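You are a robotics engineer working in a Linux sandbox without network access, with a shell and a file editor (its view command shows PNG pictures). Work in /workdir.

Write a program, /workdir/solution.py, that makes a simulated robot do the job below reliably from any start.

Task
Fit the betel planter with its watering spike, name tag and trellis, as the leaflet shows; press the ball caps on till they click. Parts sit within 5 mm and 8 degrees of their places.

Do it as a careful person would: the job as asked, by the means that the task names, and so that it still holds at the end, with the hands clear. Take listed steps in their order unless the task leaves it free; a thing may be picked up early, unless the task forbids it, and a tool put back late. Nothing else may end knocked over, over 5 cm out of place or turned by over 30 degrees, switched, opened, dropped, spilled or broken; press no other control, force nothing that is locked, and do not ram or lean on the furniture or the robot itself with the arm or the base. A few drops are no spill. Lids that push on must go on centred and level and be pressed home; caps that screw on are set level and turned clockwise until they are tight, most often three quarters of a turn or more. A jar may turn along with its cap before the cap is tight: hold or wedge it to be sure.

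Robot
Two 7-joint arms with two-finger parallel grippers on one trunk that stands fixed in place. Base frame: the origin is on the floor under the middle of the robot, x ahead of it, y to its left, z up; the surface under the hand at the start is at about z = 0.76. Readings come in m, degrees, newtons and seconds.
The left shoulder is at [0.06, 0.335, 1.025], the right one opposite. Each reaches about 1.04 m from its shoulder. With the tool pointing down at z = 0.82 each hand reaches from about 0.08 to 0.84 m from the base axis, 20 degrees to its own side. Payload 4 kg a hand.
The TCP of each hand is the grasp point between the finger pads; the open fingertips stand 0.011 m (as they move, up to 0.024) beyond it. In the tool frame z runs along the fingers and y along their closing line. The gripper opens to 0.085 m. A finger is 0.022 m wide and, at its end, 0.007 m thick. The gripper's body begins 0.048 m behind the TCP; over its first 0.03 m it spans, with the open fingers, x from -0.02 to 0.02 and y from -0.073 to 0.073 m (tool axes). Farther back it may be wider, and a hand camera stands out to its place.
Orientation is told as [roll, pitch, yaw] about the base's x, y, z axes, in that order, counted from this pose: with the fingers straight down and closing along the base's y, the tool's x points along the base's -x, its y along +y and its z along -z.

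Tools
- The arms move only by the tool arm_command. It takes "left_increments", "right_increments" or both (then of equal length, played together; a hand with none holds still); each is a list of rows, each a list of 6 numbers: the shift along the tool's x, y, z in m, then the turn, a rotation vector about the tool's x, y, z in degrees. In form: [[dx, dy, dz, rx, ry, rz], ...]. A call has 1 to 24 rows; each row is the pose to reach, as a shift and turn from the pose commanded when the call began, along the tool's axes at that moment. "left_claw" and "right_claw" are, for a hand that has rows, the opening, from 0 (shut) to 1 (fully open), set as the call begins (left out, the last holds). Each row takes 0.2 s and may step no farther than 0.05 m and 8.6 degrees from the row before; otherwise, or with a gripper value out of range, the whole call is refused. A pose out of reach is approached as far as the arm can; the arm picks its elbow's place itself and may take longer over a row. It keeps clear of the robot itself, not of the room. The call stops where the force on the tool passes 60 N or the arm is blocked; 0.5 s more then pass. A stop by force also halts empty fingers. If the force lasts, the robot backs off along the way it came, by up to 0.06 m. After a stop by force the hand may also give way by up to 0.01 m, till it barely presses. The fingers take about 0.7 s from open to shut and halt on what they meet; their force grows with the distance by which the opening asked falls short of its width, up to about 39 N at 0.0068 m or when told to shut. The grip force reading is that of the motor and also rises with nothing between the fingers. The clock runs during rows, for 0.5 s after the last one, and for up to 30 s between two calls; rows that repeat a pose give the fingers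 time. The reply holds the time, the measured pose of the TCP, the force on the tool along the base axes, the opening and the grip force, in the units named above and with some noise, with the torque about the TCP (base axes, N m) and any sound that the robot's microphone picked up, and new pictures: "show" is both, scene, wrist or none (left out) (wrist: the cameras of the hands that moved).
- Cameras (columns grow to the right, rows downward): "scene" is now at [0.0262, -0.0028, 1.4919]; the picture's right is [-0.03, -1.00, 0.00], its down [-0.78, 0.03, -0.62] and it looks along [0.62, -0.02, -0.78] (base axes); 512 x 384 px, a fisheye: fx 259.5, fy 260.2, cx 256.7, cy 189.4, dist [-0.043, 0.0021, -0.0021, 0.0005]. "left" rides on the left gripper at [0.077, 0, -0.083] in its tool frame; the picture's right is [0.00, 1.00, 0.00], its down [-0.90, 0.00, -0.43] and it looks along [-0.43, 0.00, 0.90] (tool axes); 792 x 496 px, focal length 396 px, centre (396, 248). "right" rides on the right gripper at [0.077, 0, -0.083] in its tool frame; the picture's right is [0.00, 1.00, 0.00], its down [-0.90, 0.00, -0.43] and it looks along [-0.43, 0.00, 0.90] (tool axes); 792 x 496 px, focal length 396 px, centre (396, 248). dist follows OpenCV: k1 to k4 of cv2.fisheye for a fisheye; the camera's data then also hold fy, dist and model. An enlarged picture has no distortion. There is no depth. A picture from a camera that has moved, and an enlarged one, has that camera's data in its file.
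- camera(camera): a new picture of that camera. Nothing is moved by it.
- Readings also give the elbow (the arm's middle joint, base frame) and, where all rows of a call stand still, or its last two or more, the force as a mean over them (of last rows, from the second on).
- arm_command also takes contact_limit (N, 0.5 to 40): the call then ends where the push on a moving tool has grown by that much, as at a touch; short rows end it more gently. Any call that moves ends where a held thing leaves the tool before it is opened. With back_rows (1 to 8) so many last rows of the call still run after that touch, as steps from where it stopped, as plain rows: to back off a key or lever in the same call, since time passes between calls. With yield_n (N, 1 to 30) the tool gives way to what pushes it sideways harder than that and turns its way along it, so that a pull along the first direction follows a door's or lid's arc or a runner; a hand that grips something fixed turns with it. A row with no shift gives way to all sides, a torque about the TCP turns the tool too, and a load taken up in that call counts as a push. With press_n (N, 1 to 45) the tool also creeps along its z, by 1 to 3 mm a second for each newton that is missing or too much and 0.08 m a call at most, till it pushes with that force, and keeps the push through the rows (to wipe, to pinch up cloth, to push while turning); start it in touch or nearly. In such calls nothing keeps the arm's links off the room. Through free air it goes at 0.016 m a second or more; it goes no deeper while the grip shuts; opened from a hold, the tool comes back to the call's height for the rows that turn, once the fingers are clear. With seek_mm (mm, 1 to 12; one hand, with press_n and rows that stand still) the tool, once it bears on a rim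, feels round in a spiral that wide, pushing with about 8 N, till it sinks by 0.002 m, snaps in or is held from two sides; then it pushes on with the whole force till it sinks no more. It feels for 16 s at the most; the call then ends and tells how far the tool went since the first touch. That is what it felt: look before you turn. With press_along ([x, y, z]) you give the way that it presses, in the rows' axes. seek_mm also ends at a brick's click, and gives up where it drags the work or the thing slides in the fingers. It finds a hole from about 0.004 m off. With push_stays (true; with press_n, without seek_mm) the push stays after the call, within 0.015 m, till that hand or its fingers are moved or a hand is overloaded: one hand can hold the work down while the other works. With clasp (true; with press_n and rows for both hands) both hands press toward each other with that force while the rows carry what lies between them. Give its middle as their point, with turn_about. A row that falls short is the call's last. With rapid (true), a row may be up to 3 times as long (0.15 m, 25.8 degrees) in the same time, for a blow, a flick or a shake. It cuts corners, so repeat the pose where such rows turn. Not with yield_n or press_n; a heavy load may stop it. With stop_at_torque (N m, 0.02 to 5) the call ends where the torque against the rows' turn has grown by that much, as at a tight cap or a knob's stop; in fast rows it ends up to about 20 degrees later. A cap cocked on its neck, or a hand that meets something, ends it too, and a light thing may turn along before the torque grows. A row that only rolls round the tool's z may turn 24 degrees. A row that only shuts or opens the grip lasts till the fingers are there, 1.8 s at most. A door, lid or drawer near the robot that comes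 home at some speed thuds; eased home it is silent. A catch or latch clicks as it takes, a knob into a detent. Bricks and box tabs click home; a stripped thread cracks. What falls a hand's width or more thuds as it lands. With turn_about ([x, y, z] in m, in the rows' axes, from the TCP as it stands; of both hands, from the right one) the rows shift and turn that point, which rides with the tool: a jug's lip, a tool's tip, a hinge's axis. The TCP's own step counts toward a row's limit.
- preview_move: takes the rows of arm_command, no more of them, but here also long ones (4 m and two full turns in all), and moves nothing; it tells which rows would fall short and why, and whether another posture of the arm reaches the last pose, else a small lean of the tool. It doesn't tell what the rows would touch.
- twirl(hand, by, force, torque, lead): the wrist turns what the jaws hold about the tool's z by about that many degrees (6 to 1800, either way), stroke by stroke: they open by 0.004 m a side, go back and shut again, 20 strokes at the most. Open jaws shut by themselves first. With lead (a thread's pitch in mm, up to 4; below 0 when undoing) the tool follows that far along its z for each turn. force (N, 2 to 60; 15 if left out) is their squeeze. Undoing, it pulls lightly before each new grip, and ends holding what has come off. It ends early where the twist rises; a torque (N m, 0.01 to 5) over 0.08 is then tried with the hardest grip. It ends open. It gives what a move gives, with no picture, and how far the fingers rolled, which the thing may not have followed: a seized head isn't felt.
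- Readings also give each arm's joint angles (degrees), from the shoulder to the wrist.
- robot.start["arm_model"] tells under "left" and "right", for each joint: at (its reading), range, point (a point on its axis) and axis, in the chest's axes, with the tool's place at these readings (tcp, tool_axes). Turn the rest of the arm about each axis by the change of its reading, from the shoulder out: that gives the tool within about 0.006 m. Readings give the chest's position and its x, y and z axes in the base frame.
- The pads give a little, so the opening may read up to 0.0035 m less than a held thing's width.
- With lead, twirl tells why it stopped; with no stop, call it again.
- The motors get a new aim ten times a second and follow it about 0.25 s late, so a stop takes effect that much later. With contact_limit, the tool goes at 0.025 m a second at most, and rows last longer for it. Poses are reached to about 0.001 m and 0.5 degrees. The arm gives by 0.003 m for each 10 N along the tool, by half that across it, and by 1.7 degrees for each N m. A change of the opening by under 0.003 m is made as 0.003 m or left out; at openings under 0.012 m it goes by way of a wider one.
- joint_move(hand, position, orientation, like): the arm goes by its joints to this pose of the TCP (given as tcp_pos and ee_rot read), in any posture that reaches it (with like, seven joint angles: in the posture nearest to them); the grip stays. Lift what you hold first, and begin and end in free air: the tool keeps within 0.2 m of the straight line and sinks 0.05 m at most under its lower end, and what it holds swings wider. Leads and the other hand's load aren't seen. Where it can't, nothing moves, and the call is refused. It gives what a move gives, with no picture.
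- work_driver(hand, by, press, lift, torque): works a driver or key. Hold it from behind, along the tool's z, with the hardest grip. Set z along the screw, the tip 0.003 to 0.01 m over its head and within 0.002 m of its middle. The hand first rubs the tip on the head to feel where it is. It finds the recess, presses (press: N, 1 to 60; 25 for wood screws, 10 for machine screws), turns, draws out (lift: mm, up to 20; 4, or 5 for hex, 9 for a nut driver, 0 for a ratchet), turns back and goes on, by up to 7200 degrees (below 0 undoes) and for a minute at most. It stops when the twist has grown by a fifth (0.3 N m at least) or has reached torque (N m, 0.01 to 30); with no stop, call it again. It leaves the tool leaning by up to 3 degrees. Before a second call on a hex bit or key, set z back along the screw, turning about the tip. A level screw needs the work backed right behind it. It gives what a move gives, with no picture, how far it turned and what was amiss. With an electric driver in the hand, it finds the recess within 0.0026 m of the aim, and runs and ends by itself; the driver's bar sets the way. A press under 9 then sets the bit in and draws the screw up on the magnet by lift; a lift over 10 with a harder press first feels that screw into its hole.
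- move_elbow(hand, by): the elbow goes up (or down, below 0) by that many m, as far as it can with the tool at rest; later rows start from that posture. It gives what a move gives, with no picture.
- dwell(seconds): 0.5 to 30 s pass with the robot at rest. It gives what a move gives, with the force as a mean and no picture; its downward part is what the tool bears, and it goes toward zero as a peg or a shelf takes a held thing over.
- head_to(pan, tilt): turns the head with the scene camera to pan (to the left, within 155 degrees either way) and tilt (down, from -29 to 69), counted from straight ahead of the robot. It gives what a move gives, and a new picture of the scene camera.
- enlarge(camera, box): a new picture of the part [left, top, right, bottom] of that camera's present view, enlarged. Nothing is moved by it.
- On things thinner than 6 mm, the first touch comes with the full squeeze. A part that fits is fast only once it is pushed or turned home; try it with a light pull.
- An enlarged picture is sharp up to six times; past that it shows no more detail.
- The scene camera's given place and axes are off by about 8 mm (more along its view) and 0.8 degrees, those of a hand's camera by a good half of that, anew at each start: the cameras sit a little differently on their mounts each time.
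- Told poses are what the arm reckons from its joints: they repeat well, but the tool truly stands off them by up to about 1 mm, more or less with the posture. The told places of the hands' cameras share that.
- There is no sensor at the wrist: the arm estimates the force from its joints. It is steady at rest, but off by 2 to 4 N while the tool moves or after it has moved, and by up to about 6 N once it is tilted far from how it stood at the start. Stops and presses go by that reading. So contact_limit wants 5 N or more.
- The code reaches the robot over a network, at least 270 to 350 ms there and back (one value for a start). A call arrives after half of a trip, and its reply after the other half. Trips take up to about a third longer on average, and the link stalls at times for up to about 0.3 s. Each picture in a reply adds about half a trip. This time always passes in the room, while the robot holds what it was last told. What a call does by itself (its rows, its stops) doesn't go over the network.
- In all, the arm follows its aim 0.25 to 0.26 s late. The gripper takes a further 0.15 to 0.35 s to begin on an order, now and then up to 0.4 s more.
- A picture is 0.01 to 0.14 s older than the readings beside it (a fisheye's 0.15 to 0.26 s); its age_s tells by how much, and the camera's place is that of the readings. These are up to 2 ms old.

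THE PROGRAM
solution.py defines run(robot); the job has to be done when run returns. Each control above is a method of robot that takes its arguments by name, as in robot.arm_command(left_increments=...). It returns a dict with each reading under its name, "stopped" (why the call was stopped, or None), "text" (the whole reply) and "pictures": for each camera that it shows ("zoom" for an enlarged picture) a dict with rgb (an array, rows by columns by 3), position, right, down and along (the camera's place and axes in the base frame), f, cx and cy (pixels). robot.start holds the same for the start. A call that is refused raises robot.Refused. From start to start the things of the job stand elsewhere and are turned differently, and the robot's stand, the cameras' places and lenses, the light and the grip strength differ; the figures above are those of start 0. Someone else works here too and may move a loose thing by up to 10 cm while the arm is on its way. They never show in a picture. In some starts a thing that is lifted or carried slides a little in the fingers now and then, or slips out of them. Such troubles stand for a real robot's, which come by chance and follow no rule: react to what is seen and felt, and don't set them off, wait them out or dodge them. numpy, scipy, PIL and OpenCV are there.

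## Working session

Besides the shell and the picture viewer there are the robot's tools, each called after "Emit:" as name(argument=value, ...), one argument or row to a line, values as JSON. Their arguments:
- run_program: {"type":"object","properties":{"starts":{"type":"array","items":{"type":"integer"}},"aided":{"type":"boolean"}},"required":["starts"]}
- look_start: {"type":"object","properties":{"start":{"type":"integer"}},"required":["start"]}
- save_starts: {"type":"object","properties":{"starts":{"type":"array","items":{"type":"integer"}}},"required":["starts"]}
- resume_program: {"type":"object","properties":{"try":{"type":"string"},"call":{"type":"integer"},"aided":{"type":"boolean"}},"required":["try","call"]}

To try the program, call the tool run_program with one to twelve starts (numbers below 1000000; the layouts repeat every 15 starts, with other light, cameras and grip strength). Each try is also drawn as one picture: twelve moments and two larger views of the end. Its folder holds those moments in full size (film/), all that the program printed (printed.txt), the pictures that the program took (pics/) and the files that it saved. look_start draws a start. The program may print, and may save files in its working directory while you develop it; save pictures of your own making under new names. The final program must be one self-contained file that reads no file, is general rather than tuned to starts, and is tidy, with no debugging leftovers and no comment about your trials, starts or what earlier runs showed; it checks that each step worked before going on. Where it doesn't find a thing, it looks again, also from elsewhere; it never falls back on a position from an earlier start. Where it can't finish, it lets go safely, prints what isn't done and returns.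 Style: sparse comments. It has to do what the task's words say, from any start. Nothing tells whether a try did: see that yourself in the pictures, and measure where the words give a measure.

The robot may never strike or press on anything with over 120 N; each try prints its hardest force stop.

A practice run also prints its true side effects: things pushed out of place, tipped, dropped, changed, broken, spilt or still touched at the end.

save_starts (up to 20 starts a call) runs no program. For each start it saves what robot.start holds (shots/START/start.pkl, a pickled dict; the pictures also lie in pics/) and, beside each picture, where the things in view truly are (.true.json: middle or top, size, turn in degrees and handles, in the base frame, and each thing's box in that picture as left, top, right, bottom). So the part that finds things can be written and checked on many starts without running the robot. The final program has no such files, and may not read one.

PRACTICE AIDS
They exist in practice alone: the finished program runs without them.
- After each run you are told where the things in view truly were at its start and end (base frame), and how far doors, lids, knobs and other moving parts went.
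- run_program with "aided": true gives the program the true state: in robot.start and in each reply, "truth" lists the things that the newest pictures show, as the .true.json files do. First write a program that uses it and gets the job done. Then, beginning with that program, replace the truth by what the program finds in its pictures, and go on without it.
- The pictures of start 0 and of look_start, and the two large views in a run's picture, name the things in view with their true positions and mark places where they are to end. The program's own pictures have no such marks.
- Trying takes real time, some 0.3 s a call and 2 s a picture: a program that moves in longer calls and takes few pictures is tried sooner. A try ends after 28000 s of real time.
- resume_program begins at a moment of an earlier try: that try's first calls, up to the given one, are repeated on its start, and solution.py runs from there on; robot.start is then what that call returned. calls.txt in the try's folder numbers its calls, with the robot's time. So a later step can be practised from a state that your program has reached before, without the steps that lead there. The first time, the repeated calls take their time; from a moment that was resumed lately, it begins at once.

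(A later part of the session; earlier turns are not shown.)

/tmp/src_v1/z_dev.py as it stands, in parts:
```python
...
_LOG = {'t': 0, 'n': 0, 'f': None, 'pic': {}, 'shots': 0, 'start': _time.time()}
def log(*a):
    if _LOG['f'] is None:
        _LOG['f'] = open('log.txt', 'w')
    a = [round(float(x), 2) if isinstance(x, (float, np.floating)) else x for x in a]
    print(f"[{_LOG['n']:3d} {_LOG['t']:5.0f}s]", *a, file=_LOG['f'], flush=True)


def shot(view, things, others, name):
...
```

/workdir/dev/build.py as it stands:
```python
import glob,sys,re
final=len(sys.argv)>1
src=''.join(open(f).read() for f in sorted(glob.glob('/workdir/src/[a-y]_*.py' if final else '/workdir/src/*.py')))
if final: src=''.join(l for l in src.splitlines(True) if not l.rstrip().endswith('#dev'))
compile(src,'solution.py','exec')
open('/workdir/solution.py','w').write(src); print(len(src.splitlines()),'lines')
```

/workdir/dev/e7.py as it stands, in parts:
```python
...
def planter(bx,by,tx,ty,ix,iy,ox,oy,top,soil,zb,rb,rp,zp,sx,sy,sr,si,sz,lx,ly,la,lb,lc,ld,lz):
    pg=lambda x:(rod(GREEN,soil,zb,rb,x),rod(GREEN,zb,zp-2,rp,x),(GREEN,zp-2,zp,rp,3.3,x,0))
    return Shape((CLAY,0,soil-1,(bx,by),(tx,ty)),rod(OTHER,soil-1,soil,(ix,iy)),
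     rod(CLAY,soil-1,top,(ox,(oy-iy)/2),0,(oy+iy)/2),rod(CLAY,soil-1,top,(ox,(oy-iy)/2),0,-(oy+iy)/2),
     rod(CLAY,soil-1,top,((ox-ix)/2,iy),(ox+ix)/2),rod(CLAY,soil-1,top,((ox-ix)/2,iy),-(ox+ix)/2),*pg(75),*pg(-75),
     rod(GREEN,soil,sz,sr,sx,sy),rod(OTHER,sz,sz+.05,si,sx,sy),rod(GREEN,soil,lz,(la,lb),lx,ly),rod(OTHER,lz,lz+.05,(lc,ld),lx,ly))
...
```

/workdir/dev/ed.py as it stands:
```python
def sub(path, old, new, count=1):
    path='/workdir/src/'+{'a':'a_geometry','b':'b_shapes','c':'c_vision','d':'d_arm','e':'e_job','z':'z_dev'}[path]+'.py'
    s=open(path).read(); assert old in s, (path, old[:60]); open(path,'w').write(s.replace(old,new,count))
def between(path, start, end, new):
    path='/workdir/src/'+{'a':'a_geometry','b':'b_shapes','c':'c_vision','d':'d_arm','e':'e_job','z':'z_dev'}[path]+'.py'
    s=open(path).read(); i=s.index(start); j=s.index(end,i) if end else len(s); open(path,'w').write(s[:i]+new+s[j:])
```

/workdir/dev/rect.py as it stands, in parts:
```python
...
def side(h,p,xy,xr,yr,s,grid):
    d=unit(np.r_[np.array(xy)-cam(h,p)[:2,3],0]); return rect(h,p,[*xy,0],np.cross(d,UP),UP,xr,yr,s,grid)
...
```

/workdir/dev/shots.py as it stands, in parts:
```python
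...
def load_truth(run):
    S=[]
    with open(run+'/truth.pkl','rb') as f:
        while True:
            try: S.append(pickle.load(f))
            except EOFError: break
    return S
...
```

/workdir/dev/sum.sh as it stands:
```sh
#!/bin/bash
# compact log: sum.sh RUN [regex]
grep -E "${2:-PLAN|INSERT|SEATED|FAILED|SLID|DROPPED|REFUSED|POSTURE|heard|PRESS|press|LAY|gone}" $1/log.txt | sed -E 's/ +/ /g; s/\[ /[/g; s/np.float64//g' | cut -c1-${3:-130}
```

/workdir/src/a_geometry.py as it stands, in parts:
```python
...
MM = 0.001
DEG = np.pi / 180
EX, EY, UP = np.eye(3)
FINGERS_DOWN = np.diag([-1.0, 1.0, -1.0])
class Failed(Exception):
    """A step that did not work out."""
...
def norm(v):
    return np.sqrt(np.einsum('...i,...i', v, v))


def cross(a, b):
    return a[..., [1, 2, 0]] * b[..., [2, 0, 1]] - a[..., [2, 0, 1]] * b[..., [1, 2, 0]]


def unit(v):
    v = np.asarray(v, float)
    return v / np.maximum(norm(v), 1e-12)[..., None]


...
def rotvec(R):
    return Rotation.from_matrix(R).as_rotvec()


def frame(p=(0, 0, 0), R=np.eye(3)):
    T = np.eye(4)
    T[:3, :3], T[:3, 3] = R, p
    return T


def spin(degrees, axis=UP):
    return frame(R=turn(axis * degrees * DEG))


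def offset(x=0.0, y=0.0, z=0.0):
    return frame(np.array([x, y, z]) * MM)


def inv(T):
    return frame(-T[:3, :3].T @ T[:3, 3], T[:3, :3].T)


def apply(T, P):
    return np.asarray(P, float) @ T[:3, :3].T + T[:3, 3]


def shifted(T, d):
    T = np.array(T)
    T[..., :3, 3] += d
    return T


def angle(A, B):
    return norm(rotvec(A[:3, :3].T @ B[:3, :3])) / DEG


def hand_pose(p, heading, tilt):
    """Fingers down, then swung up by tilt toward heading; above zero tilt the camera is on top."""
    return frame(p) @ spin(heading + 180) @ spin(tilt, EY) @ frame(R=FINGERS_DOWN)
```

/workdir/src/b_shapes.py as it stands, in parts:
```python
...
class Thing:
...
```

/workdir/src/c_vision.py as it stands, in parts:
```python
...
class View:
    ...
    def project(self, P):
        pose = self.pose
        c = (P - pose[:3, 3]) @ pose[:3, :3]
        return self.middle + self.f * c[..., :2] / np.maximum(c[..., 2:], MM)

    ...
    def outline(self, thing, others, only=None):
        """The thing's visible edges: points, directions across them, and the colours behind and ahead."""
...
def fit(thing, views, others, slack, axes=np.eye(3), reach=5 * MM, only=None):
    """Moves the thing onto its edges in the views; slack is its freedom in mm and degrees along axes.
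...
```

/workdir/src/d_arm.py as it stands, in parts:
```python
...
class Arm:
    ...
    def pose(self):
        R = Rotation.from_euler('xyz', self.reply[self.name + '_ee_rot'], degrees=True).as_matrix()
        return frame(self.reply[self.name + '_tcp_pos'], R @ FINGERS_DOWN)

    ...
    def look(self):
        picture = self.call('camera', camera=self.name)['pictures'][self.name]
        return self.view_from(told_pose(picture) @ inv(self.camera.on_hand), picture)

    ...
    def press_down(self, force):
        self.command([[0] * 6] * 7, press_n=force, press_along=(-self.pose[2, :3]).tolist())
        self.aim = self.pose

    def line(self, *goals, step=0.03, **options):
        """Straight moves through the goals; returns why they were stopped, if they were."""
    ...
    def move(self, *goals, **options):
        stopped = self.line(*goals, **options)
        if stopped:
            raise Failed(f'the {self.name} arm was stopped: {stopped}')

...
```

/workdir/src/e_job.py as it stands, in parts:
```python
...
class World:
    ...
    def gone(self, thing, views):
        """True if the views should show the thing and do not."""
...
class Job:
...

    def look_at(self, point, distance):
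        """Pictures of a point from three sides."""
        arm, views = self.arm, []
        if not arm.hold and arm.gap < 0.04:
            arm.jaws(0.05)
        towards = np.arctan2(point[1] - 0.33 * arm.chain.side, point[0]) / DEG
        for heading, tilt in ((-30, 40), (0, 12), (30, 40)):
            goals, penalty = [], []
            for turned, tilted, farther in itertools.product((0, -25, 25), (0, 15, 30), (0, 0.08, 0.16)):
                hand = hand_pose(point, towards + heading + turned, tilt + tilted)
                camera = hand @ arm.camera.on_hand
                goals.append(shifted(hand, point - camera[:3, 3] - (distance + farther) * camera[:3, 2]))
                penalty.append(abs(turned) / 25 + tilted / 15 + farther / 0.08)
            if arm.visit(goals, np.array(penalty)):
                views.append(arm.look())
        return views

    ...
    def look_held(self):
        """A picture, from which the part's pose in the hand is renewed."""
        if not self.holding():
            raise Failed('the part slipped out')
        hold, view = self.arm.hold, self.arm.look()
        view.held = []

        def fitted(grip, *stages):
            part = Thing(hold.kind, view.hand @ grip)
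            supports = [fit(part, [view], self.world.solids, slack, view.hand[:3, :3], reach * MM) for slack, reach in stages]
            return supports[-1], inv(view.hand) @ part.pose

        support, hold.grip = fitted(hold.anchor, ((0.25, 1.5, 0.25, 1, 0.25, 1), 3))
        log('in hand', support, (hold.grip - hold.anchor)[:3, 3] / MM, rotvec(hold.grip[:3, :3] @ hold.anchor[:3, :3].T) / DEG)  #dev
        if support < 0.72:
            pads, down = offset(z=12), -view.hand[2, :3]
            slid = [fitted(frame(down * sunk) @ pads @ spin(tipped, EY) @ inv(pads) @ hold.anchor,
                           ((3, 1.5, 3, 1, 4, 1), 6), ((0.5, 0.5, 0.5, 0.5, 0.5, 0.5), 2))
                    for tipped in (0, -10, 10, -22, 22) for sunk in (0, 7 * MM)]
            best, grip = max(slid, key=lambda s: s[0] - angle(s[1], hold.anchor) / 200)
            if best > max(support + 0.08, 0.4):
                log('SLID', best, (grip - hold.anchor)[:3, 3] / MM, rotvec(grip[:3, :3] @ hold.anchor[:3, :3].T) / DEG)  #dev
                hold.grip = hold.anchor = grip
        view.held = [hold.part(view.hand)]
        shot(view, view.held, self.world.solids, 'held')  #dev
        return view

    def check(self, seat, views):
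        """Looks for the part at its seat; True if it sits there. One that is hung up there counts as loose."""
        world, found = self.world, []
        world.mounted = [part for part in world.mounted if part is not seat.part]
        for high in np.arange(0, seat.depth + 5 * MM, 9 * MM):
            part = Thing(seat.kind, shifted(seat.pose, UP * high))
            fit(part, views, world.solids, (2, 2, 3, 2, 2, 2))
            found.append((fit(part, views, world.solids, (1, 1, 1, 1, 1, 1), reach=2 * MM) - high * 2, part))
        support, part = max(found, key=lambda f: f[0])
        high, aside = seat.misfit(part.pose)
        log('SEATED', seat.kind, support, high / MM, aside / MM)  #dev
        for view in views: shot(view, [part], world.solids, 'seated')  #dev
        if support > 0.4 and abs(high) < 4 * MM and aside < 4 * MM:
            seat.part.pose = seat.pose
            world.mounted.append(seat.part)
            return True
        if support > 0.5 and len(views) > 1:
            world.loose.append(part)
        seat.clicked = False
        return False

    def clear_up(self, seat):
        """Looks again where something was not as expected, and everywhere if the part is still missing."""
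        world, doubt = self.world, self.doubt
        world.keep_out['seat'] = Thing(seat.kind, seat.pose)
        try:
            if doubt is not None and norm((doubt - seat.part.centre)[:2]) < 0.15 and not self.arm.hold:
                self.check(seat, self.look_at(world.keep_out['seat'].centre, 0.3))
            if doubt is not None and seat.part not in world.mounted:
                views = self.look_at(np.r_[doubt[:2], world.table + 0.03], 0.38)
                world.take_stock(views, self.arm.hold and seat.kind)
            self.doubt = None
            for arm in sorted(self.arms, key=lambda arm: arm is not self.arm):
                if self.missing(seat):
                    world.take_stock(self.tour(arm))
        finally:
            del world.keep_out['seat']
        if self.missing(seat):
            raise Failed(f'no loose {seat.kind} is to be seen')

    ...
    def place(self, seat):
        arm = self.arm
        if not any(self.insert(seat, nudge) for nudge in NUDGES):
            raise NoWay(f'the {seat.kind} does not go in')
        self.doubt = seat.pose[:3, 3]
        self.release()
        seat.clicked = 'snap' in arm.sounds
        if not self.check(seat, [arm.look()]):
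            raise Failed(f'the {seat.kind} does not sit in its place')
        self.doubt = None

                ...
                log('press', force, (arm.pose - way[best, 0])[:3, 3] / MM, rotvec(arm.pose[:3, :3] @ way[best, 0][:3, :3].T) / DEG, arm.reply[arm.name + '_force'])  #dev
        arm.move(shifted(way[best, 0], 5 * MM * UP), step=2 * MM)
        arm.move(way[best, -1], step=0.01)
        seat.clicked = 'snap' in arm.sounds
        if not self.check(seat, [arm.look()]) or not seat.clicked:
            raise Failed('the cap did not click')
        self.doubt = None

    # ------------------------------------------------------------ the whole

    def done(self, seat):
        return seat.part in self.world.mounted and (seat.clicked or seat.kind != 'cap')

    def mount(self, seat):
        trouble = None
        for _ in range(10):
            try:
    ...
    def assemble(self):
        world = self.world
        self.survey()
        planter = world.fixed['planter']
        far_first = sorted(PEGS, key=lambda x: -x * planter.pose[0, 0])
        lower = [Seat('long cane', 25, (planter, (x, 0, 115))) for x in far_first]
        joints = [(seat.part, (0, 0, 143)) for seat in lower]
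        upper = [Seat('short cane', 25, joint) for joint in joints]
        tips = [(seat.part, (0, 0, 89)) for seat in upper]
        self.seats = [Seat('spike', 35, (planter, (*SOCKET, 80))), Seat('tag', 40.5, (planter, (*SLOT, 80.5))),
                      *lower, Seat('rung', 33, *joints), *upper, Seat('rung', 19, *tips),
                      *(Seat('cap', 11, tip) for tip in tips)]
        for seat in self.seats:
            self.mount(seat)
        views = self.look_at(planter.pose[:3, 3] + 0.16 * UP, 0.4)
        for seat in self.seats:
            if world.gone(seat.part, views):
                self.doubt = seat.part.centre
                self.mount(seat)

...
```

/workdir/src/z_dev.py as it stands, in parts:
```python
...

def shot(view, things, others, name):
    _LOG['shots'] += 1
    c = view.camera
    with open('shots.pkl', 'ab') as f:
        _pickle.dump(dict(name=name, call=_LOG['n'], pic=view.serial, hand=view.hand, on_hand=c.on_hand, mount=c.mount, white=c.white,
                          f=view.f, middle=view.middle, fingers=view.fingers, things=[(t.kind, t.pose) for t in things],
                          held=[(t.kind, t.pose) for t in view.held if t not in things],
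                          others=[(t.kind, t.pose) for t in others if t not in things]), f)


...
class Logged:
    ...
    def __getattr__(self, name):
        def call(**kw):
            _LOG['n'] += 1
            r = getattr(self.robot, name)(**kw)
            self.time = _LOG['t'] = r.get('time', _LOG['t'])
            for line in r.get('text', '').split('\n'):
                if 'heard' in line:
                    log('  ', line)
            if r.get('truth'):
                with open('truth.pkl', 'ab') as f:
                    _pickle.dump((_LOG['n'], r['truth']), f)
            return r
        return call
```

View /tmp/s.png

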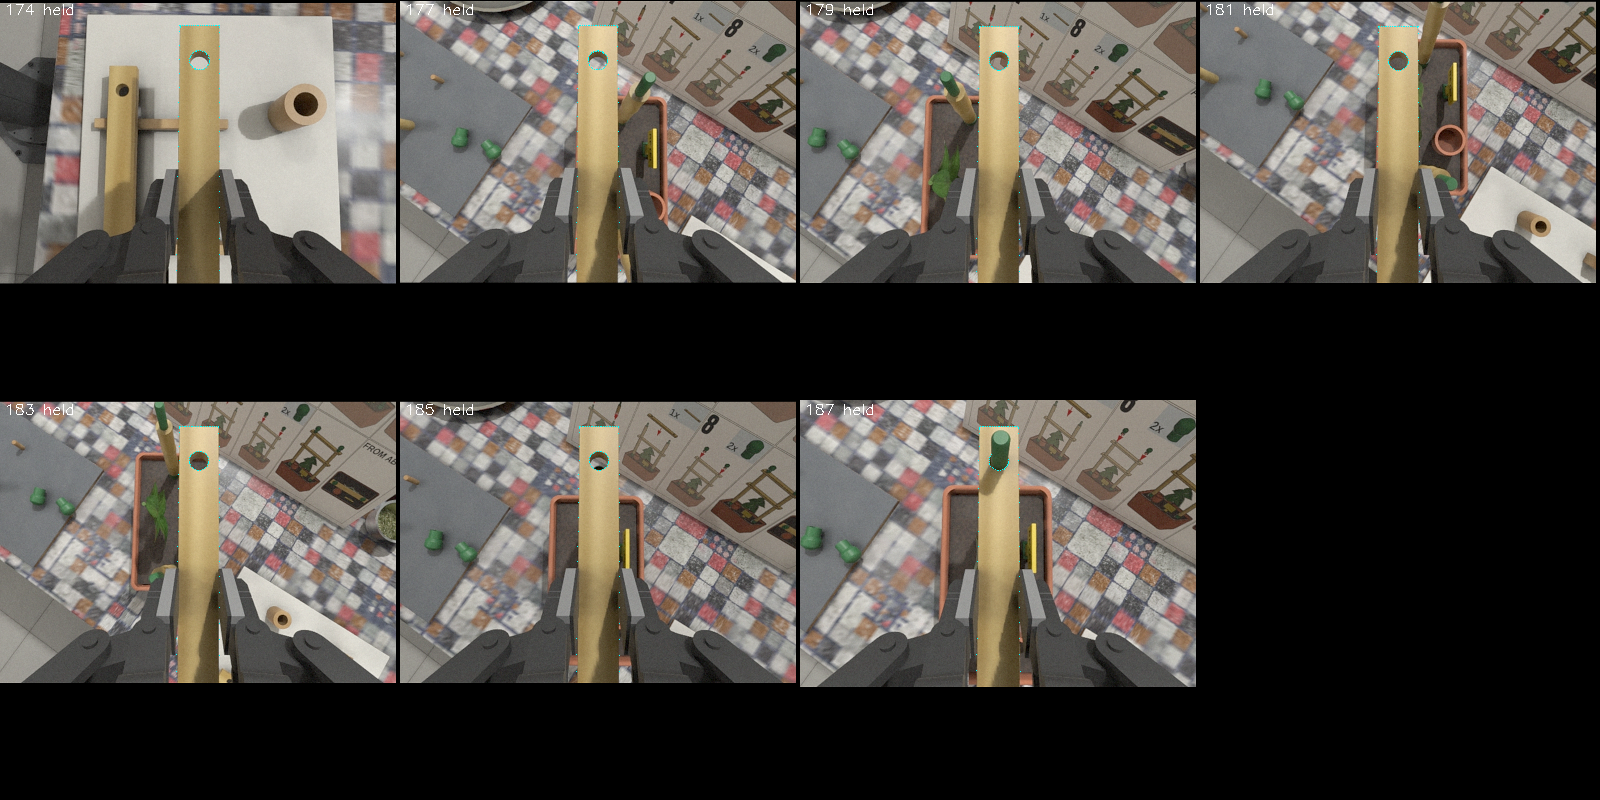

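```bash
cd /workdir && cat dev/ed.py && cat > /tmp/e.py <<'EOF'
exec(open('/workdir/dev/ed.py').read())
between('e','''        def fitted(grip, *stages):''','''        view.held = [hold.part(view.hand)]''','''        ahead = unit(cross(view.hand[:3, 1], UP))
        axes = np.stack([ahead, view.hand[:3, 1], cross(ahead, view.hand[:3, 1])], 1)

        def fitted(grip, *stages):
            part = Thing(hold.kind, view.hand @ grip)
            support = [fit(part, [view], self.world.solids, slack, axes, reach * MM) for slack, reach in stages][-1]
            length = len(np.unique(view.project(view.outline(part, self.world.solids)[0]) // 4, axis=0))
            grip = inv(view.hand) @ part.pose
            return support * length / (1 + angle(grip, hold.anchor) / 40), support, grip

        proof, support, hold.grip = fitted(hold.anchor, ((0.25, 1.5, 2.5, 1, 0.3, 1), 4))
        log('in hand', support, (hold.grip - hold.anchor)[:3, 3] / MM, rotvec(hold.grip[:3, :3] @ hold.anchor[:3, :3].T) / DEG)  #dev
        if support < 0.72:
            pads, down = offset(z=12), -view.hand[2, :3]
            slid = [fitted(frame(down * sunk) @ pads @ spin(tipped, EY) @ inv(pads) @ hold.anchor,
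                           ((3, 1.5, 3, 1, 4, 1), 6), ((0.5, 0.5, 0.5, 0.5, 0.5, 0.5), 2))
                    for tipped in (0, -10, 10, -22, 22) for sunk in (0, 7 * MM)]
            better, support, grip = max(slid, key=lambda s: s[0])
            log('slid?', better / max(proof, 1), support, angle(grip, hold.anchor))  #dev
            if better > 1.2 * proof and support > 0.4:
                log('SLID', support, (grip - hold.anchor)[:3, 3] / MM, rotvec(grip[:3, :3] @ hold.anchor[:3, :3].T) / DEG)  #dev
                hold.grip = hold.anchor = grip
''')
sub('e',"shot(view, view.held, self.world.solids, 'held')  #dev","shot(view, view.held, self.world.solids, 'held', anchor=hold.anchor)  #dev")
sub('e','''    def look_at(self, point, distance):
        """Pictures of a point from three sides."""''','''    def look_at(self, point, distance, slant=0):
        """Pictures of a point from three sides: from above, or with slant more from the side."""''')
sub('e','''            for turned, tilted, farther in itertools.product((0, -25, 25), (0, 15, 30), (0, 0.08, 0.16)):
                hand = hand_pose(point, towards + heading + turned, tilt + tilted)''','''            for turned, tilted, farther in itertools.product((0, -25, 25), (0, 15, 30), (0, 0.08, 0.16)):
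                hand = hand_pose(point, towards + heading + turned, tilt + abs(slant - tilted))''')
sub('e',"if support > 0.4 and abs(high) < 4 * MM and aside < 4 * MM:","if support > 0.4 and -8 * MM < high < 5 * MM and aside < 4.5 * MM:")
sub('e',"self.look_at(world.keep_out['seat'].centre, 0.3))","self.look_at(world.keep_out['seat'].centre, 0.3, 30))")
sub('e',"views = self.look_at(planter.pose[:3, 3] + 0.16 * UP, 0.4)","views = self.look_at(planter.pose[:3, 3] + 0.16 * UP, 0.42, 30)")
between('e','''        self.doubt = seat.pose[:3, 3]
        if not self.check(seat, [arm.look()]):
            raise Failed('the cap is not on its pin')''','''    # ------------------------------------------------------------ the whole''','''        self.doubt, arm.sounds = seat.pose[:3, 3], ''
        arm.move(shifted(way[best, 0], 3 * MM * UP), step=0.01)
        for force in (10, 16, 22, 28, 33, 39, 45):
            stopped = arm.press_down(force)
            log('press', force, (arm.pose - way[best, 0])[:3, 3] / MM, rotvec(arm.pose[:3, :3] @ way[best, 0][:3, :3].T) / DEG, arm.reply[arm.name + '_force'], stopped)  #dev
            if stopped or 'snap' in arm.sounds or norm((arm.pose - way[best, 0])[:3, 3]) > 7 * MM:
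                break
        seat.clicked = 'snap' in arm.sounds
        arm.move(shifted(arm.aim, 8 * MM * UP), step=2 * MM)
        arm.move(way[best, -1], step=0.01)
        if not seat.clicked:
            raise Failed('the cap did not click')
        self.doubt = None

''')
sub('d','''press_along=(-self.pose[2, :3]).tolist())
        self.aim = self.pose
''','''press_along=(-self.pose[2, :3]).tolist())
        self.aim = self.pose
        return self.reply['stopped']
''')
sub('z',"def shot(view, things, others, name):","def shot(view, things, others, name, **extra):")
sub('z',"_pickle.dump(dict(name=name,","_pickle.dump(dict(**extra, name=name,")
sub('z',"""                    _pickle.dump((_LOG['n'], r['truth']), f)
""","""                    _pickle.dump((_LOG['n'], r['truth']), f)
            with open('calls.pkl', 'ab') as f:
                _pickle.dump((_LOG['n'], name, {k: v for k, v in kw.items() if 'increments' not in k}, {k: v for k, v in r.items() if k not in ('pictures', 'truth')}), f)
""")
sub('e',"""        for seat in self.seats:
            if world.gone(seat.part, views):""","""        for seat in self.seats:
            for view in views: shot(view, [seat.part], world.solids, 'final')  #dev
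            if world.gone(seat.part, views):""")
EOF
python /tmp/e.py && python dev/build.py && python -c "import solution"
```

```text
def sub(path, old, new, count=1):
    path='/workdir/src/'+{'a':'a_geometry','b':'b_shapes','c':'c_vision','d':'d_arm','e':'e_job','z':'z_dev'}[path]+'.py'
    s=open(path).read(); assert old in s, (path, old[:60]); open(path,'w').write(s.replace(old,new,count))
def between(path, start, end, new):
    path='/workdir/src/'+{'a':'a_geometry','b':'b_shapes','c':'c_vision','d':'d_arm','e':'e_job','z':'z_dev'}[path]+'.py'
    s=open(path).read(); i=s.index(start); j=s.index(end,i) if end else len(s); open(path,'w').write(s[:i]+new+s[j:])
1533 lines
```

Emit:
run_program(
  starts=[0,1,4,6,7,8,9,12],
  aided=true,
)

```text
start 0: the program ran to its end; ended at 719 s after 372 calls; force stops 0; side effects: none; picture: runs/020_start0/film.png
truly, at the start (base frame, m): betel planter middle [0.612, -0.053, 0.854], turned -61.0 degrees; long cane middle [0.615, 0.346, 0.839], turned -91.0 degrees; rung middle [0.525, -0.373, 0.782], turned -86.0 degrees; short cane middle [0.525, 0.348, 0.812], turned -91.0 degrees; long cane middle [0.613, 0.261, 0.839], turned -91.0 degrees; rung middle [0.585, -0.369, 0.782], turned -86.0 degrees; short cane middle [0.523, 0.263, 0.812], turned -91.0 degrees; watering spike middle [0.45, -0.431, 0.794], turned 64.0 degrees; name tag middle [0.664, -0.423, 0.807], turned -86.0 degrees; ball cap middle [0.567, 0.162, 0.78], turned 145.0 degrees; ball cap middle [0.479, 0.41, 0.78], turned -30.0 degrees; cane board middle [0.553, 0.263, 0.775], turned -91.0 degrees; rung board middle [0.595, -0.368, 0.782], turned -86.0 degrees
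truly, at the end (base frame, m): betel planter middle [0.612, -0.053, 0.854], turned -61.0 degrees; long cane middle [0.576, 0.012, 0.921], turned -106.0 degrees; rung middle [0.613, -0.053, 1.042], turned -61.0 degrees; short cane middle [0.576, 0.012, 1.012], turned -84.0 degrees; long cane middle [0.649, -0.118, 0.921], turned -95.0 degrees; rung middle [0.613, -0.053, 0.964], turned -61.0 degrees; short cane middle [0.65, -0.119, 1.012], turned -165.0 degrees; watering spike middle [0.569, -0.037, 0.839], turned 72.0 degrees; name tag middle [0.599, -0.1, 0.839], turned -61.0 degrees; ball cap middle [0.65, -0.119, 1.062], turned -143.0 degrees; ball cap middle [0.576, 0.012, 1.062], turned 108.0 degrees
DONE 709.7

start 1: the program ran to its end; ended at 1297 s after 616 calls; force stops 0; side effects: trellis ball1 on the floor; picture: runs/020_start1/film.png
truly, at the start (base frame, m): betel planter middle [0.651, 0.049, 0.854], turned 134.0 degrees; long cane middle [0.63, 0.435, 0.839], turned -90.0 degrees; rung middle [0.487, -0.271, 0.782], turned -88.0 degrees; short cane middle [0.54, 0.435, 0.812], turned -90.0 degrees; long cane middle [0.63, 0.35, 0.839], turned -90.0 degrees; rung middle [0.547, -0.268, 0.782], turned -88.0 degrees; short cane middle [0.54, 0.35, 0.812], turned -90.0 degrees; watering spike middle [0.685, -0.31, 0.794], turned 21.0 degrees; name tag middle [0.625, -0.325, 0.807], turned -88.0 degrees; ball cap middle [0.703, 0.298, 0.775], turned -10.0 degrees; ball cap middle [0.633, 0.498, 0.78], turned -157.0 degrees; cane board middle [0.57, 0.35, 0.775], turned -90.0 degrees; rung board middle [0.557, -0.268, 0.782], turned -88.0 degrees
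truly, at the end (base frame, m): betel planter middle [0.651, 0.049, 0.854], turned 134.0 degrees; long cane middle [0.598, 0.103, 0.921], turned -106.0 degrees; rung middle [0.65, 0.048, 1.042], turned -46.0 degrees; short cane middle [0.598, 0.102, 1.013], turned -102.0 degrees; long cane middle [0.702, -0.005, 0.921], turned -120.0 degrees; rung middle [0.651, 0.049, 0.964], turned -46.0 degrees; short cane middle [0.702, -0.005, 1.012], turned 166.0 degrees; name tag middle [0.651, 0.097, 0.839], turned -45.0 degrees; ball cap middle [0.702, -0.005, 1.062], turned -103.0 degrees
Not finished: the cap is not where it was. Not fitted: cap.

start 4: the program ran to its end; ended at 837 s after 482 calls; force stops 0; side effects: none; picture: runs/020_start4/film.png
truly, at the start (base frame, m): betel planter middle [0.634, 0.058, 0.854], turned -150.0 degrees; long cane middle [0.716, 0.415, 0.839], turned -93.0 degrees; rung middle [0.552, -0.238, 0.782], turned -86.0 degrees; short cane middle [0.626, 0.419, 0.812], turned -93.0 degrees; long cane middle [0.712, 0.33, 0.839], turned -93.0 degrees; rung middle [0.612, -0.234, 0.782], turned -86.0 degrees; short cane middle [0.622, 0.334, 0.812], turned -93.0 degrees; watering spike middle [0.701, -0.358, 0.802], turned 140.0 degrees; name tag middle [0.69, -0.289, 0.807], turned -86.0 degrees; ball cap middle [0.574, 0.387, 0.78], turned 154.0 degrees; ball cap middle [0.579, 0.242, 0.78], turned 86.0 degrees; cane board middle [0.652, 0.333, 0.775], turned -93.0 degrees; rung board middle [0.622, -0.233, 0.782], turned -86.0 degrees
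truly, at the end (base frame, m): betel planter middle [0.634, 0.058, 0.854], turned -150.0 degrees; long cane middle [0.569, 0.02, 0.921], turned -149.0 degrees; rung middle [0.635, 0.057, 1.042], turned -150.0 degrees; short cane middle [0.569, 0.02, 1.013], turned -141.0 degrees; long cane middle [0.699, 0.096, 0.922], turned -131.0 degrees; rung middle [0.635, 0.058, 0.964], turned 30.0 degrees; short cane middle [0.7, 0.096, 1.013], turned -111.0 degrees; watering spike middle [0.651, 0.102, 0.839], turned 174.0 degrees; name tag middle [0.588, 0.07, 0.839], turned 31.0 degrees; ball cap middle [0.569, 0.02, 1.062], turned -155.0 degrees; ball cap middle [0.7, 0.095, 1.062], turned -123.0 degrees
DONE 828.0

start 6: the program ran to its end; ended at 863 s after 471 calls; force stops 0; side effects: none; picture: runs/020_start6/film.png
truly, at the start (base frame, m): betel planter middle [0.659, 0.16, 0.854], turned -16.0 degrees; long cane middle [0.672, 0.565, 0.839], turned -86.0 degrees; rung middle [0.577, -0.16, 0.782], turned -75.0 degrees; short cane middle [0.582, 0.559, 0.812], turned -86.0 degrees; long cane middle [0.678, 0.48, 0.839], turned -86.0 degrees; rung middle [0.635, -0.144, 0.782], turned -75.0 degrees; short cane middle [0.588, 0.475, 0.812], turned -86.0 degrees; watering spike middle [0.597, -0.007, 0.802], turned 102.0 degrees; name tag middle [0.724, -0.182, 0.807], turned -75.0 degrees; ball cap middle [0.677, 0.608, 0.78], turned -155.0 degrees; ball cap middle [0.637, 0.545, 0.78], turned 175.0 degrees; cane board middle [0.618, 0.477, 0.775], turned -86.0 degrees; rung board middle [0.645, -0.141, 0.782], turned -75.0 degrees
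truly, at the end (base frame, m): betel planter middle [0.659, 0.16, 0.854], turned -16.0 degrees; long cane middle [0.588, 0.181, 0.922], turned -150.0 degrees; rung middle [0.659, 0.16, 1.042], turned -16.0 degrees; short cane middle [0.588, 0.181, 1.013], turned -112.0 degrees; long cane middle [0.731, 0.139, 0.921], turned -132.0 degrees; rung middle [0.659, 0.16, 0.964], turned -16.0 degrees; short cane middle [0.731, 0.139, 1.012], turned -94.0 degrees; watering spike middle [0.616, 0.141, 0.839], turned 127.0 degrees; name tag middle [0.682, 0.118, 0.839], turned -16.0 degrees; ball cap middle [0.588, 0.181, 1.062], turned 107.0 degrees; ball cap middle [0.731, 0.139, 1.062], turned -176.0 degrees
DONE 853.6

start 7: the program ran to its end; ended at 1188 s after 582 calls; force stops 0; side effects: trellis ball1 on the floor; picture: runs/020_start7/film.png
truly, at the start (base frame, m): betel planter middle [0.6, 0.056, 0.854], turned -139.0 degrees; long cane middle [0.662, 0.479, 0.839], turned -96.0 degrees; rung middle [0.486, -0.249, 0.782], turned -93.0 degrees; short cane middle [0.573, 0.489, 0.812], turned -96.0 degrees; long cane middle [0.653, 0.395, 0.839], turned -96.0 degrees; rung middle [0.546, -0.252, 0.782], turned -93.0 degrees; short cane middle [0.563, 0.405, 0.812], turned -96.0 degrees; watering spike middle [0.661, -0.208, 0.802], turned -112.0 degrees; name tag middle [0.618, -0.316, 0.807], turned -93.0 degrees; ball cap middle [0.552, 0.359, 0.78], turned 39.0 degrees; ball cap middle [0.439, 0.441, 0.771], turned 66.0 degrees; cane board middle [0.593, 0.402, 0.775], turned -96.0 degrees; rung board middle [0.556, -0.252, 0.782], turned -93.0 degrees
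truly, at the end (base frame, m): betel planter middle [0.6, 0.056, 0.854], turned -139.0 degrees; long cane middle [0.544, 0.007, 0.922], turned 174.0 degrees; rung middle [0.601, 0.057, 1.042], turned -139.0 degrees; short cane middle [0.544, 0.007, 1.013], turned -175.0 degrees; long cane middle [0.657, 0.106, 0.921], turned -136.0 degrees; rung middle [0.601, 0.057, 0.964], turned -139.0 degrees; short cane middle [0.658, 0.106, 1.012], turned -92.0 degrees; watering spike middle [0.609, 0.102, 0.839], turned -80.0 degrees; name tag middle [0.552, 0.06, 0.839], turned -139.0 degrees; ball cap middle [0.658, 0.106, 1.062], turned 127.0 degrees; ball cap middle [0.258, 0.26, 0.015], turned 86.0 degrees
Not finished: no loose cap is to be seen. Not fitted: cap.

start 8: the program ran to its end; ended at 628 s after 361 calls; force stops 0; side effects: none; picture: runs/020_start8/film.png
truly, at the start (base frame, m): betel planter middle [0.594, 0.001, 0.854], turned -35.0 degrees; long cane middle [0.628, 0.426, 0.839], turned -94.0 degrees; rung middle [0.488, -0.349, 0.782], turned -89.0 degrees; short cane middle [0.538, 0.432, 0.812], turned -94.0 degrees; long cane middle [0.623, 0.341, 0.839], turned -94.0 degrees; rung middle [0.548, -0.348, 0.782], turned -89.0 degrees; short cane middle [0.533, 0.347, 0.812], turned -94.0 degrees; watering spike middle [0.639, -0.236, 0.802], turned -152.0 degrees; name tag middle [0.624, -0.407, 0.807], turned -89.0 degrees; ball cap middle [0.637, 0.23, 0.78], turned 106.0 degrees; ball cap middle [0.494, 0.406, 0.78], turned -34.0 degrees; cane board middle [0.563, 0.345, 0.775], turned -94.0 degrees; rung board middle [0.558, -0.348, 0.782], turned -89.0 degrees
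truly, at the end (base frame, m): betel planter middle [0.594, 0.001, 0.854], turned -35.0 degrees; long cane middle [0.533, 0.044, 0.922], turned -166.0 degrees; rung middle [0.594, 0.002, 1.042], turned -34.0 degrees; short cane middle [0.533, 0.043, 1.013], turned -110.0 degrees; long cane middle [0.656, -0.041, 0.921], turned -137.0 degrees; rung middle [0.595, 0.001, 0.964], turned -35.0 degrees; short cane middle [0.656, -0.041, 1.013], turned -89.0 degrees; watering spike middle [0.548, -0.002, 0.839], turned -136.0 degrees; name tag middle [0.603, -0.046, 0.839], turned -34.0 degrees; ball cap middle [0.656, -0.041, 1.062], turned -177.0 degrees; ball cap middle [0.533, 0.043, 1.062], turned 63.0 degrees
DONE 619.1

start 9: the program ran to its end; ended at 754 s after 392 calls; force stops 0; side effects: none; picture: runs/020_start9/film.png
truly, at the start (base frame, m): betel planter middle [0.706, 0.054, 0.854], turned 0.0 degrees; long cane middle [0.676, 0.382, 0.839], turned -89.0 degrees; rung middle [0.56, -0.26, 0.782], turned -78.0 degrees; short cane middle [0.586, 0.381, 0.812], turned -89.0 degrees; long cane middle [0.677, 0.297, 0.839], turned -89.0 degrees; rung middle [0.618, -0.247, 0.782], turned -78.0 degrees; short cane middle [0.587, 0.296, 0.812], turned -89.0 degrees; watering spike middle [0.689, -0.371, 0.802], turned 7.0 degrees; name tag middle [0.704, -0.29, 0.807], turned -78.0 degrees; ball cap middle [0.755, 0.492, 0.771], turned 120.0 degrees; ball cap middle [0.72, 0.347, 0.78], turned -59.0 degrees; rung board middle [0.628, -0.245, 0.782], turned -78.0 degrees
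truly, at the end (base frame, m): betel planter middle [0.706, 0.054, 0.854], turned 0.0 degrees; long cane middle [0.631, 0.054, 0.921], turned -105.0 degrees; rung middle [0.706, 0.054, 1.042], turned 0.0 degrees; short cane middle [0.631, 0.054, 1.012], turned -145.0 degrees; long cane middle [0.781, 0.053, 0.922], turned -131.0 degrees; rung middle [0.707, 0.054, 0.964], turned -1.0 degrees; short cane middle [0.781, 0.053, 1.013], turned -62.0 degrees; watering spike middle [0.669, 0.024, 0.839], turned 17.0 degrees; name tag middle [0.739, 0.019, 0.839], turned 1.0 degrees; ball cap middle [0.631, 0.054, 1.062], turned -72.0 degrees; ball cap middle [0.781, 0.053, 1.062], turned -75.0 degrees
DONE 745.3

start 12: the program ran to its end; ended at 273 s after 138 calls; force stops 0; side effects: none; picture: runs/020_start12/film.png
truly, at the start (base frame, m): betel planter middle [0.659, 0.08, 0.854], turned 18.0 degrees; long cane middle [0.628, 0.455, 0.839], turned -94.0 degrees; rung middle [0.485, -0.215, 0.782], turned -91.0 degrees; short cane middle [0.538, 0.461, 0.812], turned -94.0 degrees; long cane middle [0.622, 0.37, 0.839], turned -94.0 degrees; rung middle [0.545, -0.216, 0.782], turned -91.0 degrees; short cane middle [0.533, 0.376, 0.812], turned -94.0 degrees; watering spike middle [0.697, -0.295, 0.774], turned -69.0 degrees; name tag middle [0.619, -0.277, 0.807], turned -91.0 degrees; ball cap middle [0.577, 0.35, 0.78], turned -13.0 degrees; ball cap middle [0.658, 0.3, 0.78], turned -9.0 degrees; rung board middle [0.555, -0.216, 0.782], turned -91.0 degrees; cane board middle [0.562, 0.374, 0.775], turned -94.0 degrees
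truly, at the end (base frame, m): betel planter middle [0.659, 0.08, 0.854], turned 18.0 degrees; long cane middle [0.628, 0.455, 0.839], turned -94.0 degrees; rung middle [0.485, -0.215, 0.782], turned -91.0 degrees; short cane middle [0.538, 0.461, 0.812], turned -94.0 degrees; long cane middle [0.622, 0.37, 0.839], turned -94.0 degrees; rung middle [0.545, -0.216, 0.782], turned -91.0 degrees; short cane middle [0.533, 0.376, 0.812], turned -94.0 degrees; watering spike middle [0.634, 0.04, 0.839], turned 3.0 degrees; ball cap middle [0.577, 0.35, 0.78], turned -13.0 degrees; ball cap middle [0.658, 0.3, 0.78], turned -9.0 degrees
Not finished: the tag cannot be laid down. Not fitted: tag, long cane, long cane, rung, short cane, short cane, rung, cap, cap.
```

```bash
cd /workdir; for s in 12; do echo == $s; dev/sum.sh runs/020_start$s | tail -22; done; for s in 1 7; do echo == $s; dev/sum.sh runs/020_start$s | awk '/PLAN cap/{p=1} p' | grep -v " press " | head -48; done
```

```text
== 12
[30 78s] PLAN spike 3.19 right tilt 70.0 at [-10. 0. 60.] tool [-0.05 -0.02 -1. ]
[50 132s] INSERT spike high 0.52 aside 0.52 [-0.33 0.53 0.6 ]
[53 136s] SEATED spike 0.91 0.55 0.68
[53 136s] PLAN tag 5.05 right tilt 20.0 at [16. 0. 93.] tool [0.01 0.34 -0.94]
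[64 160s] SLID 0.52 [0.13 -4.94 1.24] [2.51 1.1 0.56]
[73 177s] INSERT tag high 38.29 aside 0.34 [0.4 0.47 38.35]
[85 195s] INSERT tag high 38.44 aside 0.53 [-0.06 0.62 38.29]
[97 213s] INSERT tag high 39.38 aside 0.74 [0.28 0.41 39.68]
[109 230s] INSERT tag high 39.6 aside 0.79 [0.14 0.63 39.59]
[119 244s] SLID 0.69 [-2.16 -1.31 2.4 ] [0.34 2.92 -1.04]
[121 247s] INSERT tag high 33.47 aside 0.59 [-0.27 -0.29 33.54]
[123 250s] FAILED the tag cannot be brought to its place
[124 250s] FAILED the tag cannot be laid down
[125 250s] FAILED the tag cannot be laid down
[126 250s] FAILED the tag cannot be laid down
[127 250s] FAILED the tag cannot be laid down
[128 250s] FAILED the tag cannot be laid down
[129 250s] FAILED the tag cannot be laid down
[130 250s] FAILED the tag cannot be laid down
[131 250s] FAILED the tag cannot be laid down
[132 250s] FAILED the tag cannot be laid down
== 1
[234 416s] PLAN cap 4.39 left tilt 70.0 at [-15. 0. 26.] tool [0.5 -0.05 -0.87]
[241 433s] FAILED the cap is not where it was
[250 452s] PLAN cap 7.43 left tilt 150.0 at [-13. 0. 7.] tool [-0.02 0.21 -0.98]
[261 473s] LAY DOWN [0.58 0.27 0.8 ] [0.5 0.86 -0.1 ]
[278 514s] PLAN cap 3.42 left tilt 50.0 at [-17. 0. 28.] tool [-0.26 -0.43 -0.87]
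[292 540s] SLID 0.73 [-5.44 0.65 8.66] [-0.08 -1.27 -0.22]
[298 547s] INSERT cap high 2.07 aside 0.59 [0.67 -0.32 1.92]
[301 551s] SEATED cap 0.84 1.84 0.75
[301 551s] PRESS left 2.34 30 -20
[307 565s] heard: snap
[336 633s] FAILED the cap cannot be reached
[346 656s] gone? cap 0.0
[360 687s] FAILED the cap cannot be reached
[370 709s] gone? cap 0.0
[384 740s] FAILED the cap cannot be reached
[394 763s] gone? cap 0.0
[408 794s] PLAN cap 10.07 left tilt -120.0 at [17. -0. 11.] tool [0.2 0.29 -0.93]
[412 807s] FAILED the cap is not where it was
[447 890s] PLAN cap 9.38 left tilt 160.0 at [-7. 0. 2.] tool [0.33 0.09 -0.94]
[453 905s] FAILED the cap is not where it was
[487 983s] FAILED the cap cannot be reached
[497 1007s] gone? cap 0.0
[525 1072s] FAILED no loose cap is to be seen
[553 1140s] FAILED no loose cap is to be seen
[581 1209s] FAILED no loose cap is to be seen
[609 1277s] PLAN cap 9.12 left tilt 160.0 at [-7. 0. 2.] tool [0.41 0.13 -0.9 ]
[615 1292s] FAILED the cap is not where it was
== 7
[251 448s] PLAN cap 4.97 left tilt 80.0 at [-19. 0. 24.] tool [-0.21 -0.18 -0.96]
[273 487s] INSERT cap high 1.46 aside 0.5 [-0.58 -0.85 1.39]
[276 490s] SEATED cap 0.83 2.48 0.68
[276 490s] PRESS left 1.64 15 -20
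[283 507s] heard: snap
[285 510s] PLAN cap 3.58 left tilt 50.0 at [-17. 0. 28.] tool [-0.46 -0.2 -0.87]
[302 538s] SLID 0.76 [-4.17 -0. 5.83] [-0.03 -0.17 -0.04]
[306 542s] INSERT cap high 3.93 aside 0.86 [0.04 -0.94 3.63]
[307 545s] heard: thud
[308 546s] heard: thud, thud
[309 546s] SEATED cap 0.06 9.32 0.48
[309 546s] FAILED the cap does not sit in its place
[316 557s] REFUSED it found no way there; nothing moved
[318 560s] REFUSED it found no way there; nothing moved
[320 562s] REFUSED it found no way there; nothing moved
[322 565s] SEATED cap 0.11 2.37 3.84
[357 647s] FAILED no loose cap is to be seen
[385 714s] FAILED no loose cap is to be seen
[413 781s] FAILED no loose cap is to be seen
[441 848s] FAILED no loose cap is to be seen
[469 915s] FAILED no loose cap is to be seen
[497 982s] FAILED no loose cap is to be seen
[525 1049s] FAILED no loose cap is to be seen
[553 1116s] FAILED no loose cap is to be seen
[581 1183s] FAILED no loose cap is to be seen
```

```bash
cd /workdir && for s in 0 4 6 8 9; do echo == $s; dev/sum.sh runs/020_start$s 'FAILED|SLID|DROPPED|REFUSED|POSTURE|heard|LAY|gone|high [1-9][0-9]|PRESS' | head -24; done
```

```text
== 0
[76 173s] INSERT tag high 39.04 aside 0.68 [0.42 0.46 38.86]
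[265 480s] PRESS right 2.39 15 20
[280 515s] FAILED the cap did not click
[290 540s] PRESS right 1.53 15 20
[303 569s] FAILED the cap did not click
[313 594s] PRESS right 1.53 15 20
[324 619s] heard: snap
[350 664s] PRESS left 1.42 15 -40
[358 683s] heard: snap
== 4
[83 189s] POSTURE OFF [13. -0. 13. 0. -0. 0. 0.]
[171 329s] DROPPED 9.0
[212 395s] FAILED the left arm was stopped: stopped in row 5 (left hand): the held thing left the tool; the commanded pose is now 
[212 395s] DROPPED 0.0
[245 453s] POSTURE OFF [13. -0. 13. 0. -0. -0. 0.]
[294 538s] SLID 0.44 [1.91 -1.23 -3.83] [0.78 7.62 -1.08]
[296 541s] INSERT cap high 11.41 aside 0.43 [-0.59 -0.83 11.6 ]
[307 554s] INSERT cap high 11.31 aside 0.68 [0.48 -0.58 11.26]
[317 565s] SLID 0.49 [4.33 -0.67 -3.54] [0.11 1.05 -0.12]
[327 577s] INSERT cap high 11.45 aside 1.14 [0.53 -0.48 11.53]
[337 588s] INSERT cap high 11.19 aside 1.28 [1.01 0.59 11.43]
[347 600s] INSERT cap high 11.12 aside 1.65 [-0.03 0.18 11.3 ]
[349 602s] SLID 0.49 [-3.38 0.33 2.33] [0.51 -0.74 -0.97]
[357 611s] INSERT cap high 11.31 aside 1.6 [0.71 -0.35 11.44]
[367 622s] INSERT cap high 11.01 aside 2.14 [0.37 -0.51 11.21]
[377 633s] SLID 0.44 [4.06 -0.62 -3.23] [0.09 0.84 -0.12]
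[379 635s] SLID 0.48 [-3.7 0.54 2.69] [0.25 -0.62 -0.49]
[387 645s] INSERT cap high 11.43 aside 3.42 [0.03 -0.61 11.56]
[388 647s] FAILED the cap does not go in
[389 647s] LAY DOWN [0.65 0.25 0.79] [-0.86 0.5 -0.1 ]
[427 723s] PRESS left 2.31 30 20
[435 740s] heard: snap
[462 786s] PRESS left 1.41 15 0
[468 800s] heard: snap
== 6
[2 9s] POSTURE OFF [13. -0. 13. 0. -0. 0. 0.]
[241 446s] SLID 0.66 [0.51 0.53 0.85] [-0.05 -1.16 0.06]
[253 470s] PRESS left 2.42 30 -40
[260 486s] heard: snap
[285 542s] FAILED the cap is not where it was
[309 589s] FAILED the short cane is not where it was
[326 624s] FAILED the short cane is not where it was
[343 660s] FAILED the short cane is not where it was
[364 700s] SLID 0.43 [2.83 0.4 -4.69] [-0.07 7.31 0.27]
[374 713s] INSERT cap high 10.79 aside 0.43 [0.09 -0.17 10.38]
[384 724s] INSERT cap high 11.03 aside 0.78 [-0.32 -0.5 10.56]
[394 737s] INSERT cap high 10.66 aside 1.32 [0.32 -0.04 10.4 ]
[404 748s] INSERT cap high 10.47 aside 1.42 [0.11 -0. 10.3 ]
[414 761s] INSERT cap high 10.78 aside 1.54 [0.07 -0.52 10.2 ]
[424 773s] INSERT cap high 10.56 aside 1.21 [0.66 0.32 10.34]
[434 785s] INSERT cap high 10.81 aside 2.82 [0.92 -0.07 10.49]
[447 801s] PRESS left 1.28 15 0
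[457 823s] heard: snap
== 8
[72 162s] INSERT tag high 41.48 aside 0.14 [0.12 0.1 41.19]
[81 173s] INSERT tag high 41.96 aside 0.56 [0.7 -0.22 41.68]
[90 183s] INSERT tag high 43.03 aside 0.48 [0.3 -0.16 42.44]
[98 191s] INSERT tag high 41.35 aside 1.0 [-0.42 -0.14 41.61]
[106 199s] INSERT tag high 41.55 aside 1.26 [-0.05 -0.6 41.29]
[114 207s] INSERT tag high 41.29 aside 1.65 [0.46 -0.13 40.62]
[307 517s] PRESS left 2.49 30 -60
[314 534s] heard: snap
[340 577s] PRESS left 1.27 15 -80
[347 592s] heard: snap
== 9
[73 164s] INSERT tag high 40.26 aside 1.28 [0.69 0.57 40.18]
[83 176s] INSERT tag high 39.9 aside 0.88 [0.28 0.18 39.63]
[93 188s] INSERT tag high 25.92 aside 2.04 [0.97 -0.41 25.88]
[264 486s] FAILED the left arm was stopped: stopped in row 5 (left hand): the held thing left the tool; the commanded pose is now 
[264 486s] DROPPED 0.0
[283 527s] FAILED the cap was not caught
[302 567s] FAILED the cap was not caught
[334 626s] PRESS left 3.58 45 -40
[343 648s] heard: snap
[371 698s] PRESS left 1.85 15 -20
[378 717s] heard: snap
```

```bash
cd /workdir && cat > dev/slips.py <<'EOF'
# true motion of the held part in the hand, call by call
exec(open('/workdir/dev/shots.py').read().split("if __name__")[0])
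def load_calls(run):
    S={}
    with open(run+'/calls.pkl','rb') as f:
        while True:
            try: c=pickle.load(f); S[c[0]]=c
            except EOFError: break
    return S
def hand_of(r,name):
    return frame(r[name+'_tcp_pos'],Rotation.from_euler('xyz',r[name+'_ee_rot'],degrees=True).as_matrix()@FINGERS_DOWN)
if __name__=='__main__':
  for run in sys.argv[1:]:
    T=dict(load_truth(run)); C=load_calls(run); print('==',run)
    for name in ('left','right'):
        last=None
        for n in sorted(C):
            r=C[n][3]
            if name+'_tcp_pos' not in r or n not in T: continue
            H=hand_of(r,name); holding=r[name+'_gripper_force']>15 and r[name+'_finger_gap']>0.002
            c=[t for t in T[n] if 'board' not in t['name'] and 'planter' not in t['name'] and norm(np.array(t['centre'])-H[:3,3])<0.075]
            if not holding or not c:
                if last is not None and not holding and C[n][2].get(name+'_claw') is None: print(n,name,last[0],'LEFT THE HAND',C[n][1],round(r[name+'_finger_gap']*1000,1))
                if not holding: last=None
                continue
            if last is not None: c=[t for t in c if t['name']==last[0]] or c
            t=min(c,key=lambda t:norm(np.array(t['centre'])-H[:3,3]) if last is None else norm(apply(inv(H),t['centre'])/MM-last[1]))
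            p=apply(inv(H),np.array(t['centre']))/MM
            if last is not None and norm(p-last[1])>2.0:
                print(n,name,t['name'],C[n][1][:5],'contact' if 'contact_limit' in C[n][2] else '','moved',(p-last[1]).round(1),'down before',(-last[3][2,:3]).round(2),'after',(-H[2,:3]).round(2),'tilt',last[2],t['tilt'])
            last=(t['name'],p,t['tilt'],H)
EOF
python dev/slips.py runs/020_start{0,1,4,6,7,8,9,12} | sed -E 's/ +/ /g; s/\[ /[/g'
```

```text
== runs/020_start0
== runs/020_start1
== runs/020_start4
171 left short cane arm_c moved [-11.8 -0.3 31.8] down before [-0.34 -0. 0.94] after [-0.34 -0. 0.94] tilt 0 1
212 left short cane LEFT THE HAND arm_command 0.0
261 right rung arm_c moved [-1.1 0.4 1.7] down before [-0.35 -0. 0.94] after [-0.35 0. 0.94] tilt 0 1
263 right rung arm_c moved [-0.5 -0.3 3.2] down before [-0.35 0. 0.94] after [-0.35 -0. 0.94] tilt 1 1
== runs/020_start6
345 left ball cap joint moved [-1.7 1.2 -0.5] down before [0.55 -0.7 0.45] after [-0.26 -0.71 0.66] tilt 52 99
== runs/020_start7
== runs/020_start8
== runs/020_start9
264 left ball cap LEFT THE HAND arm_command 0.0
43 right watering spike joint moved [-2.3 -0.7 2.5] down before [-0.33 0.01 0.94] after [-0.35 0.01 0.94] tilt 1 2
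66 right name tag joint moved [2.3 0.4 2.5] down before [0.34 -0. 0.94] after [0.34 0.01 0.94] tilt 0 3
== runs/020_start12
```

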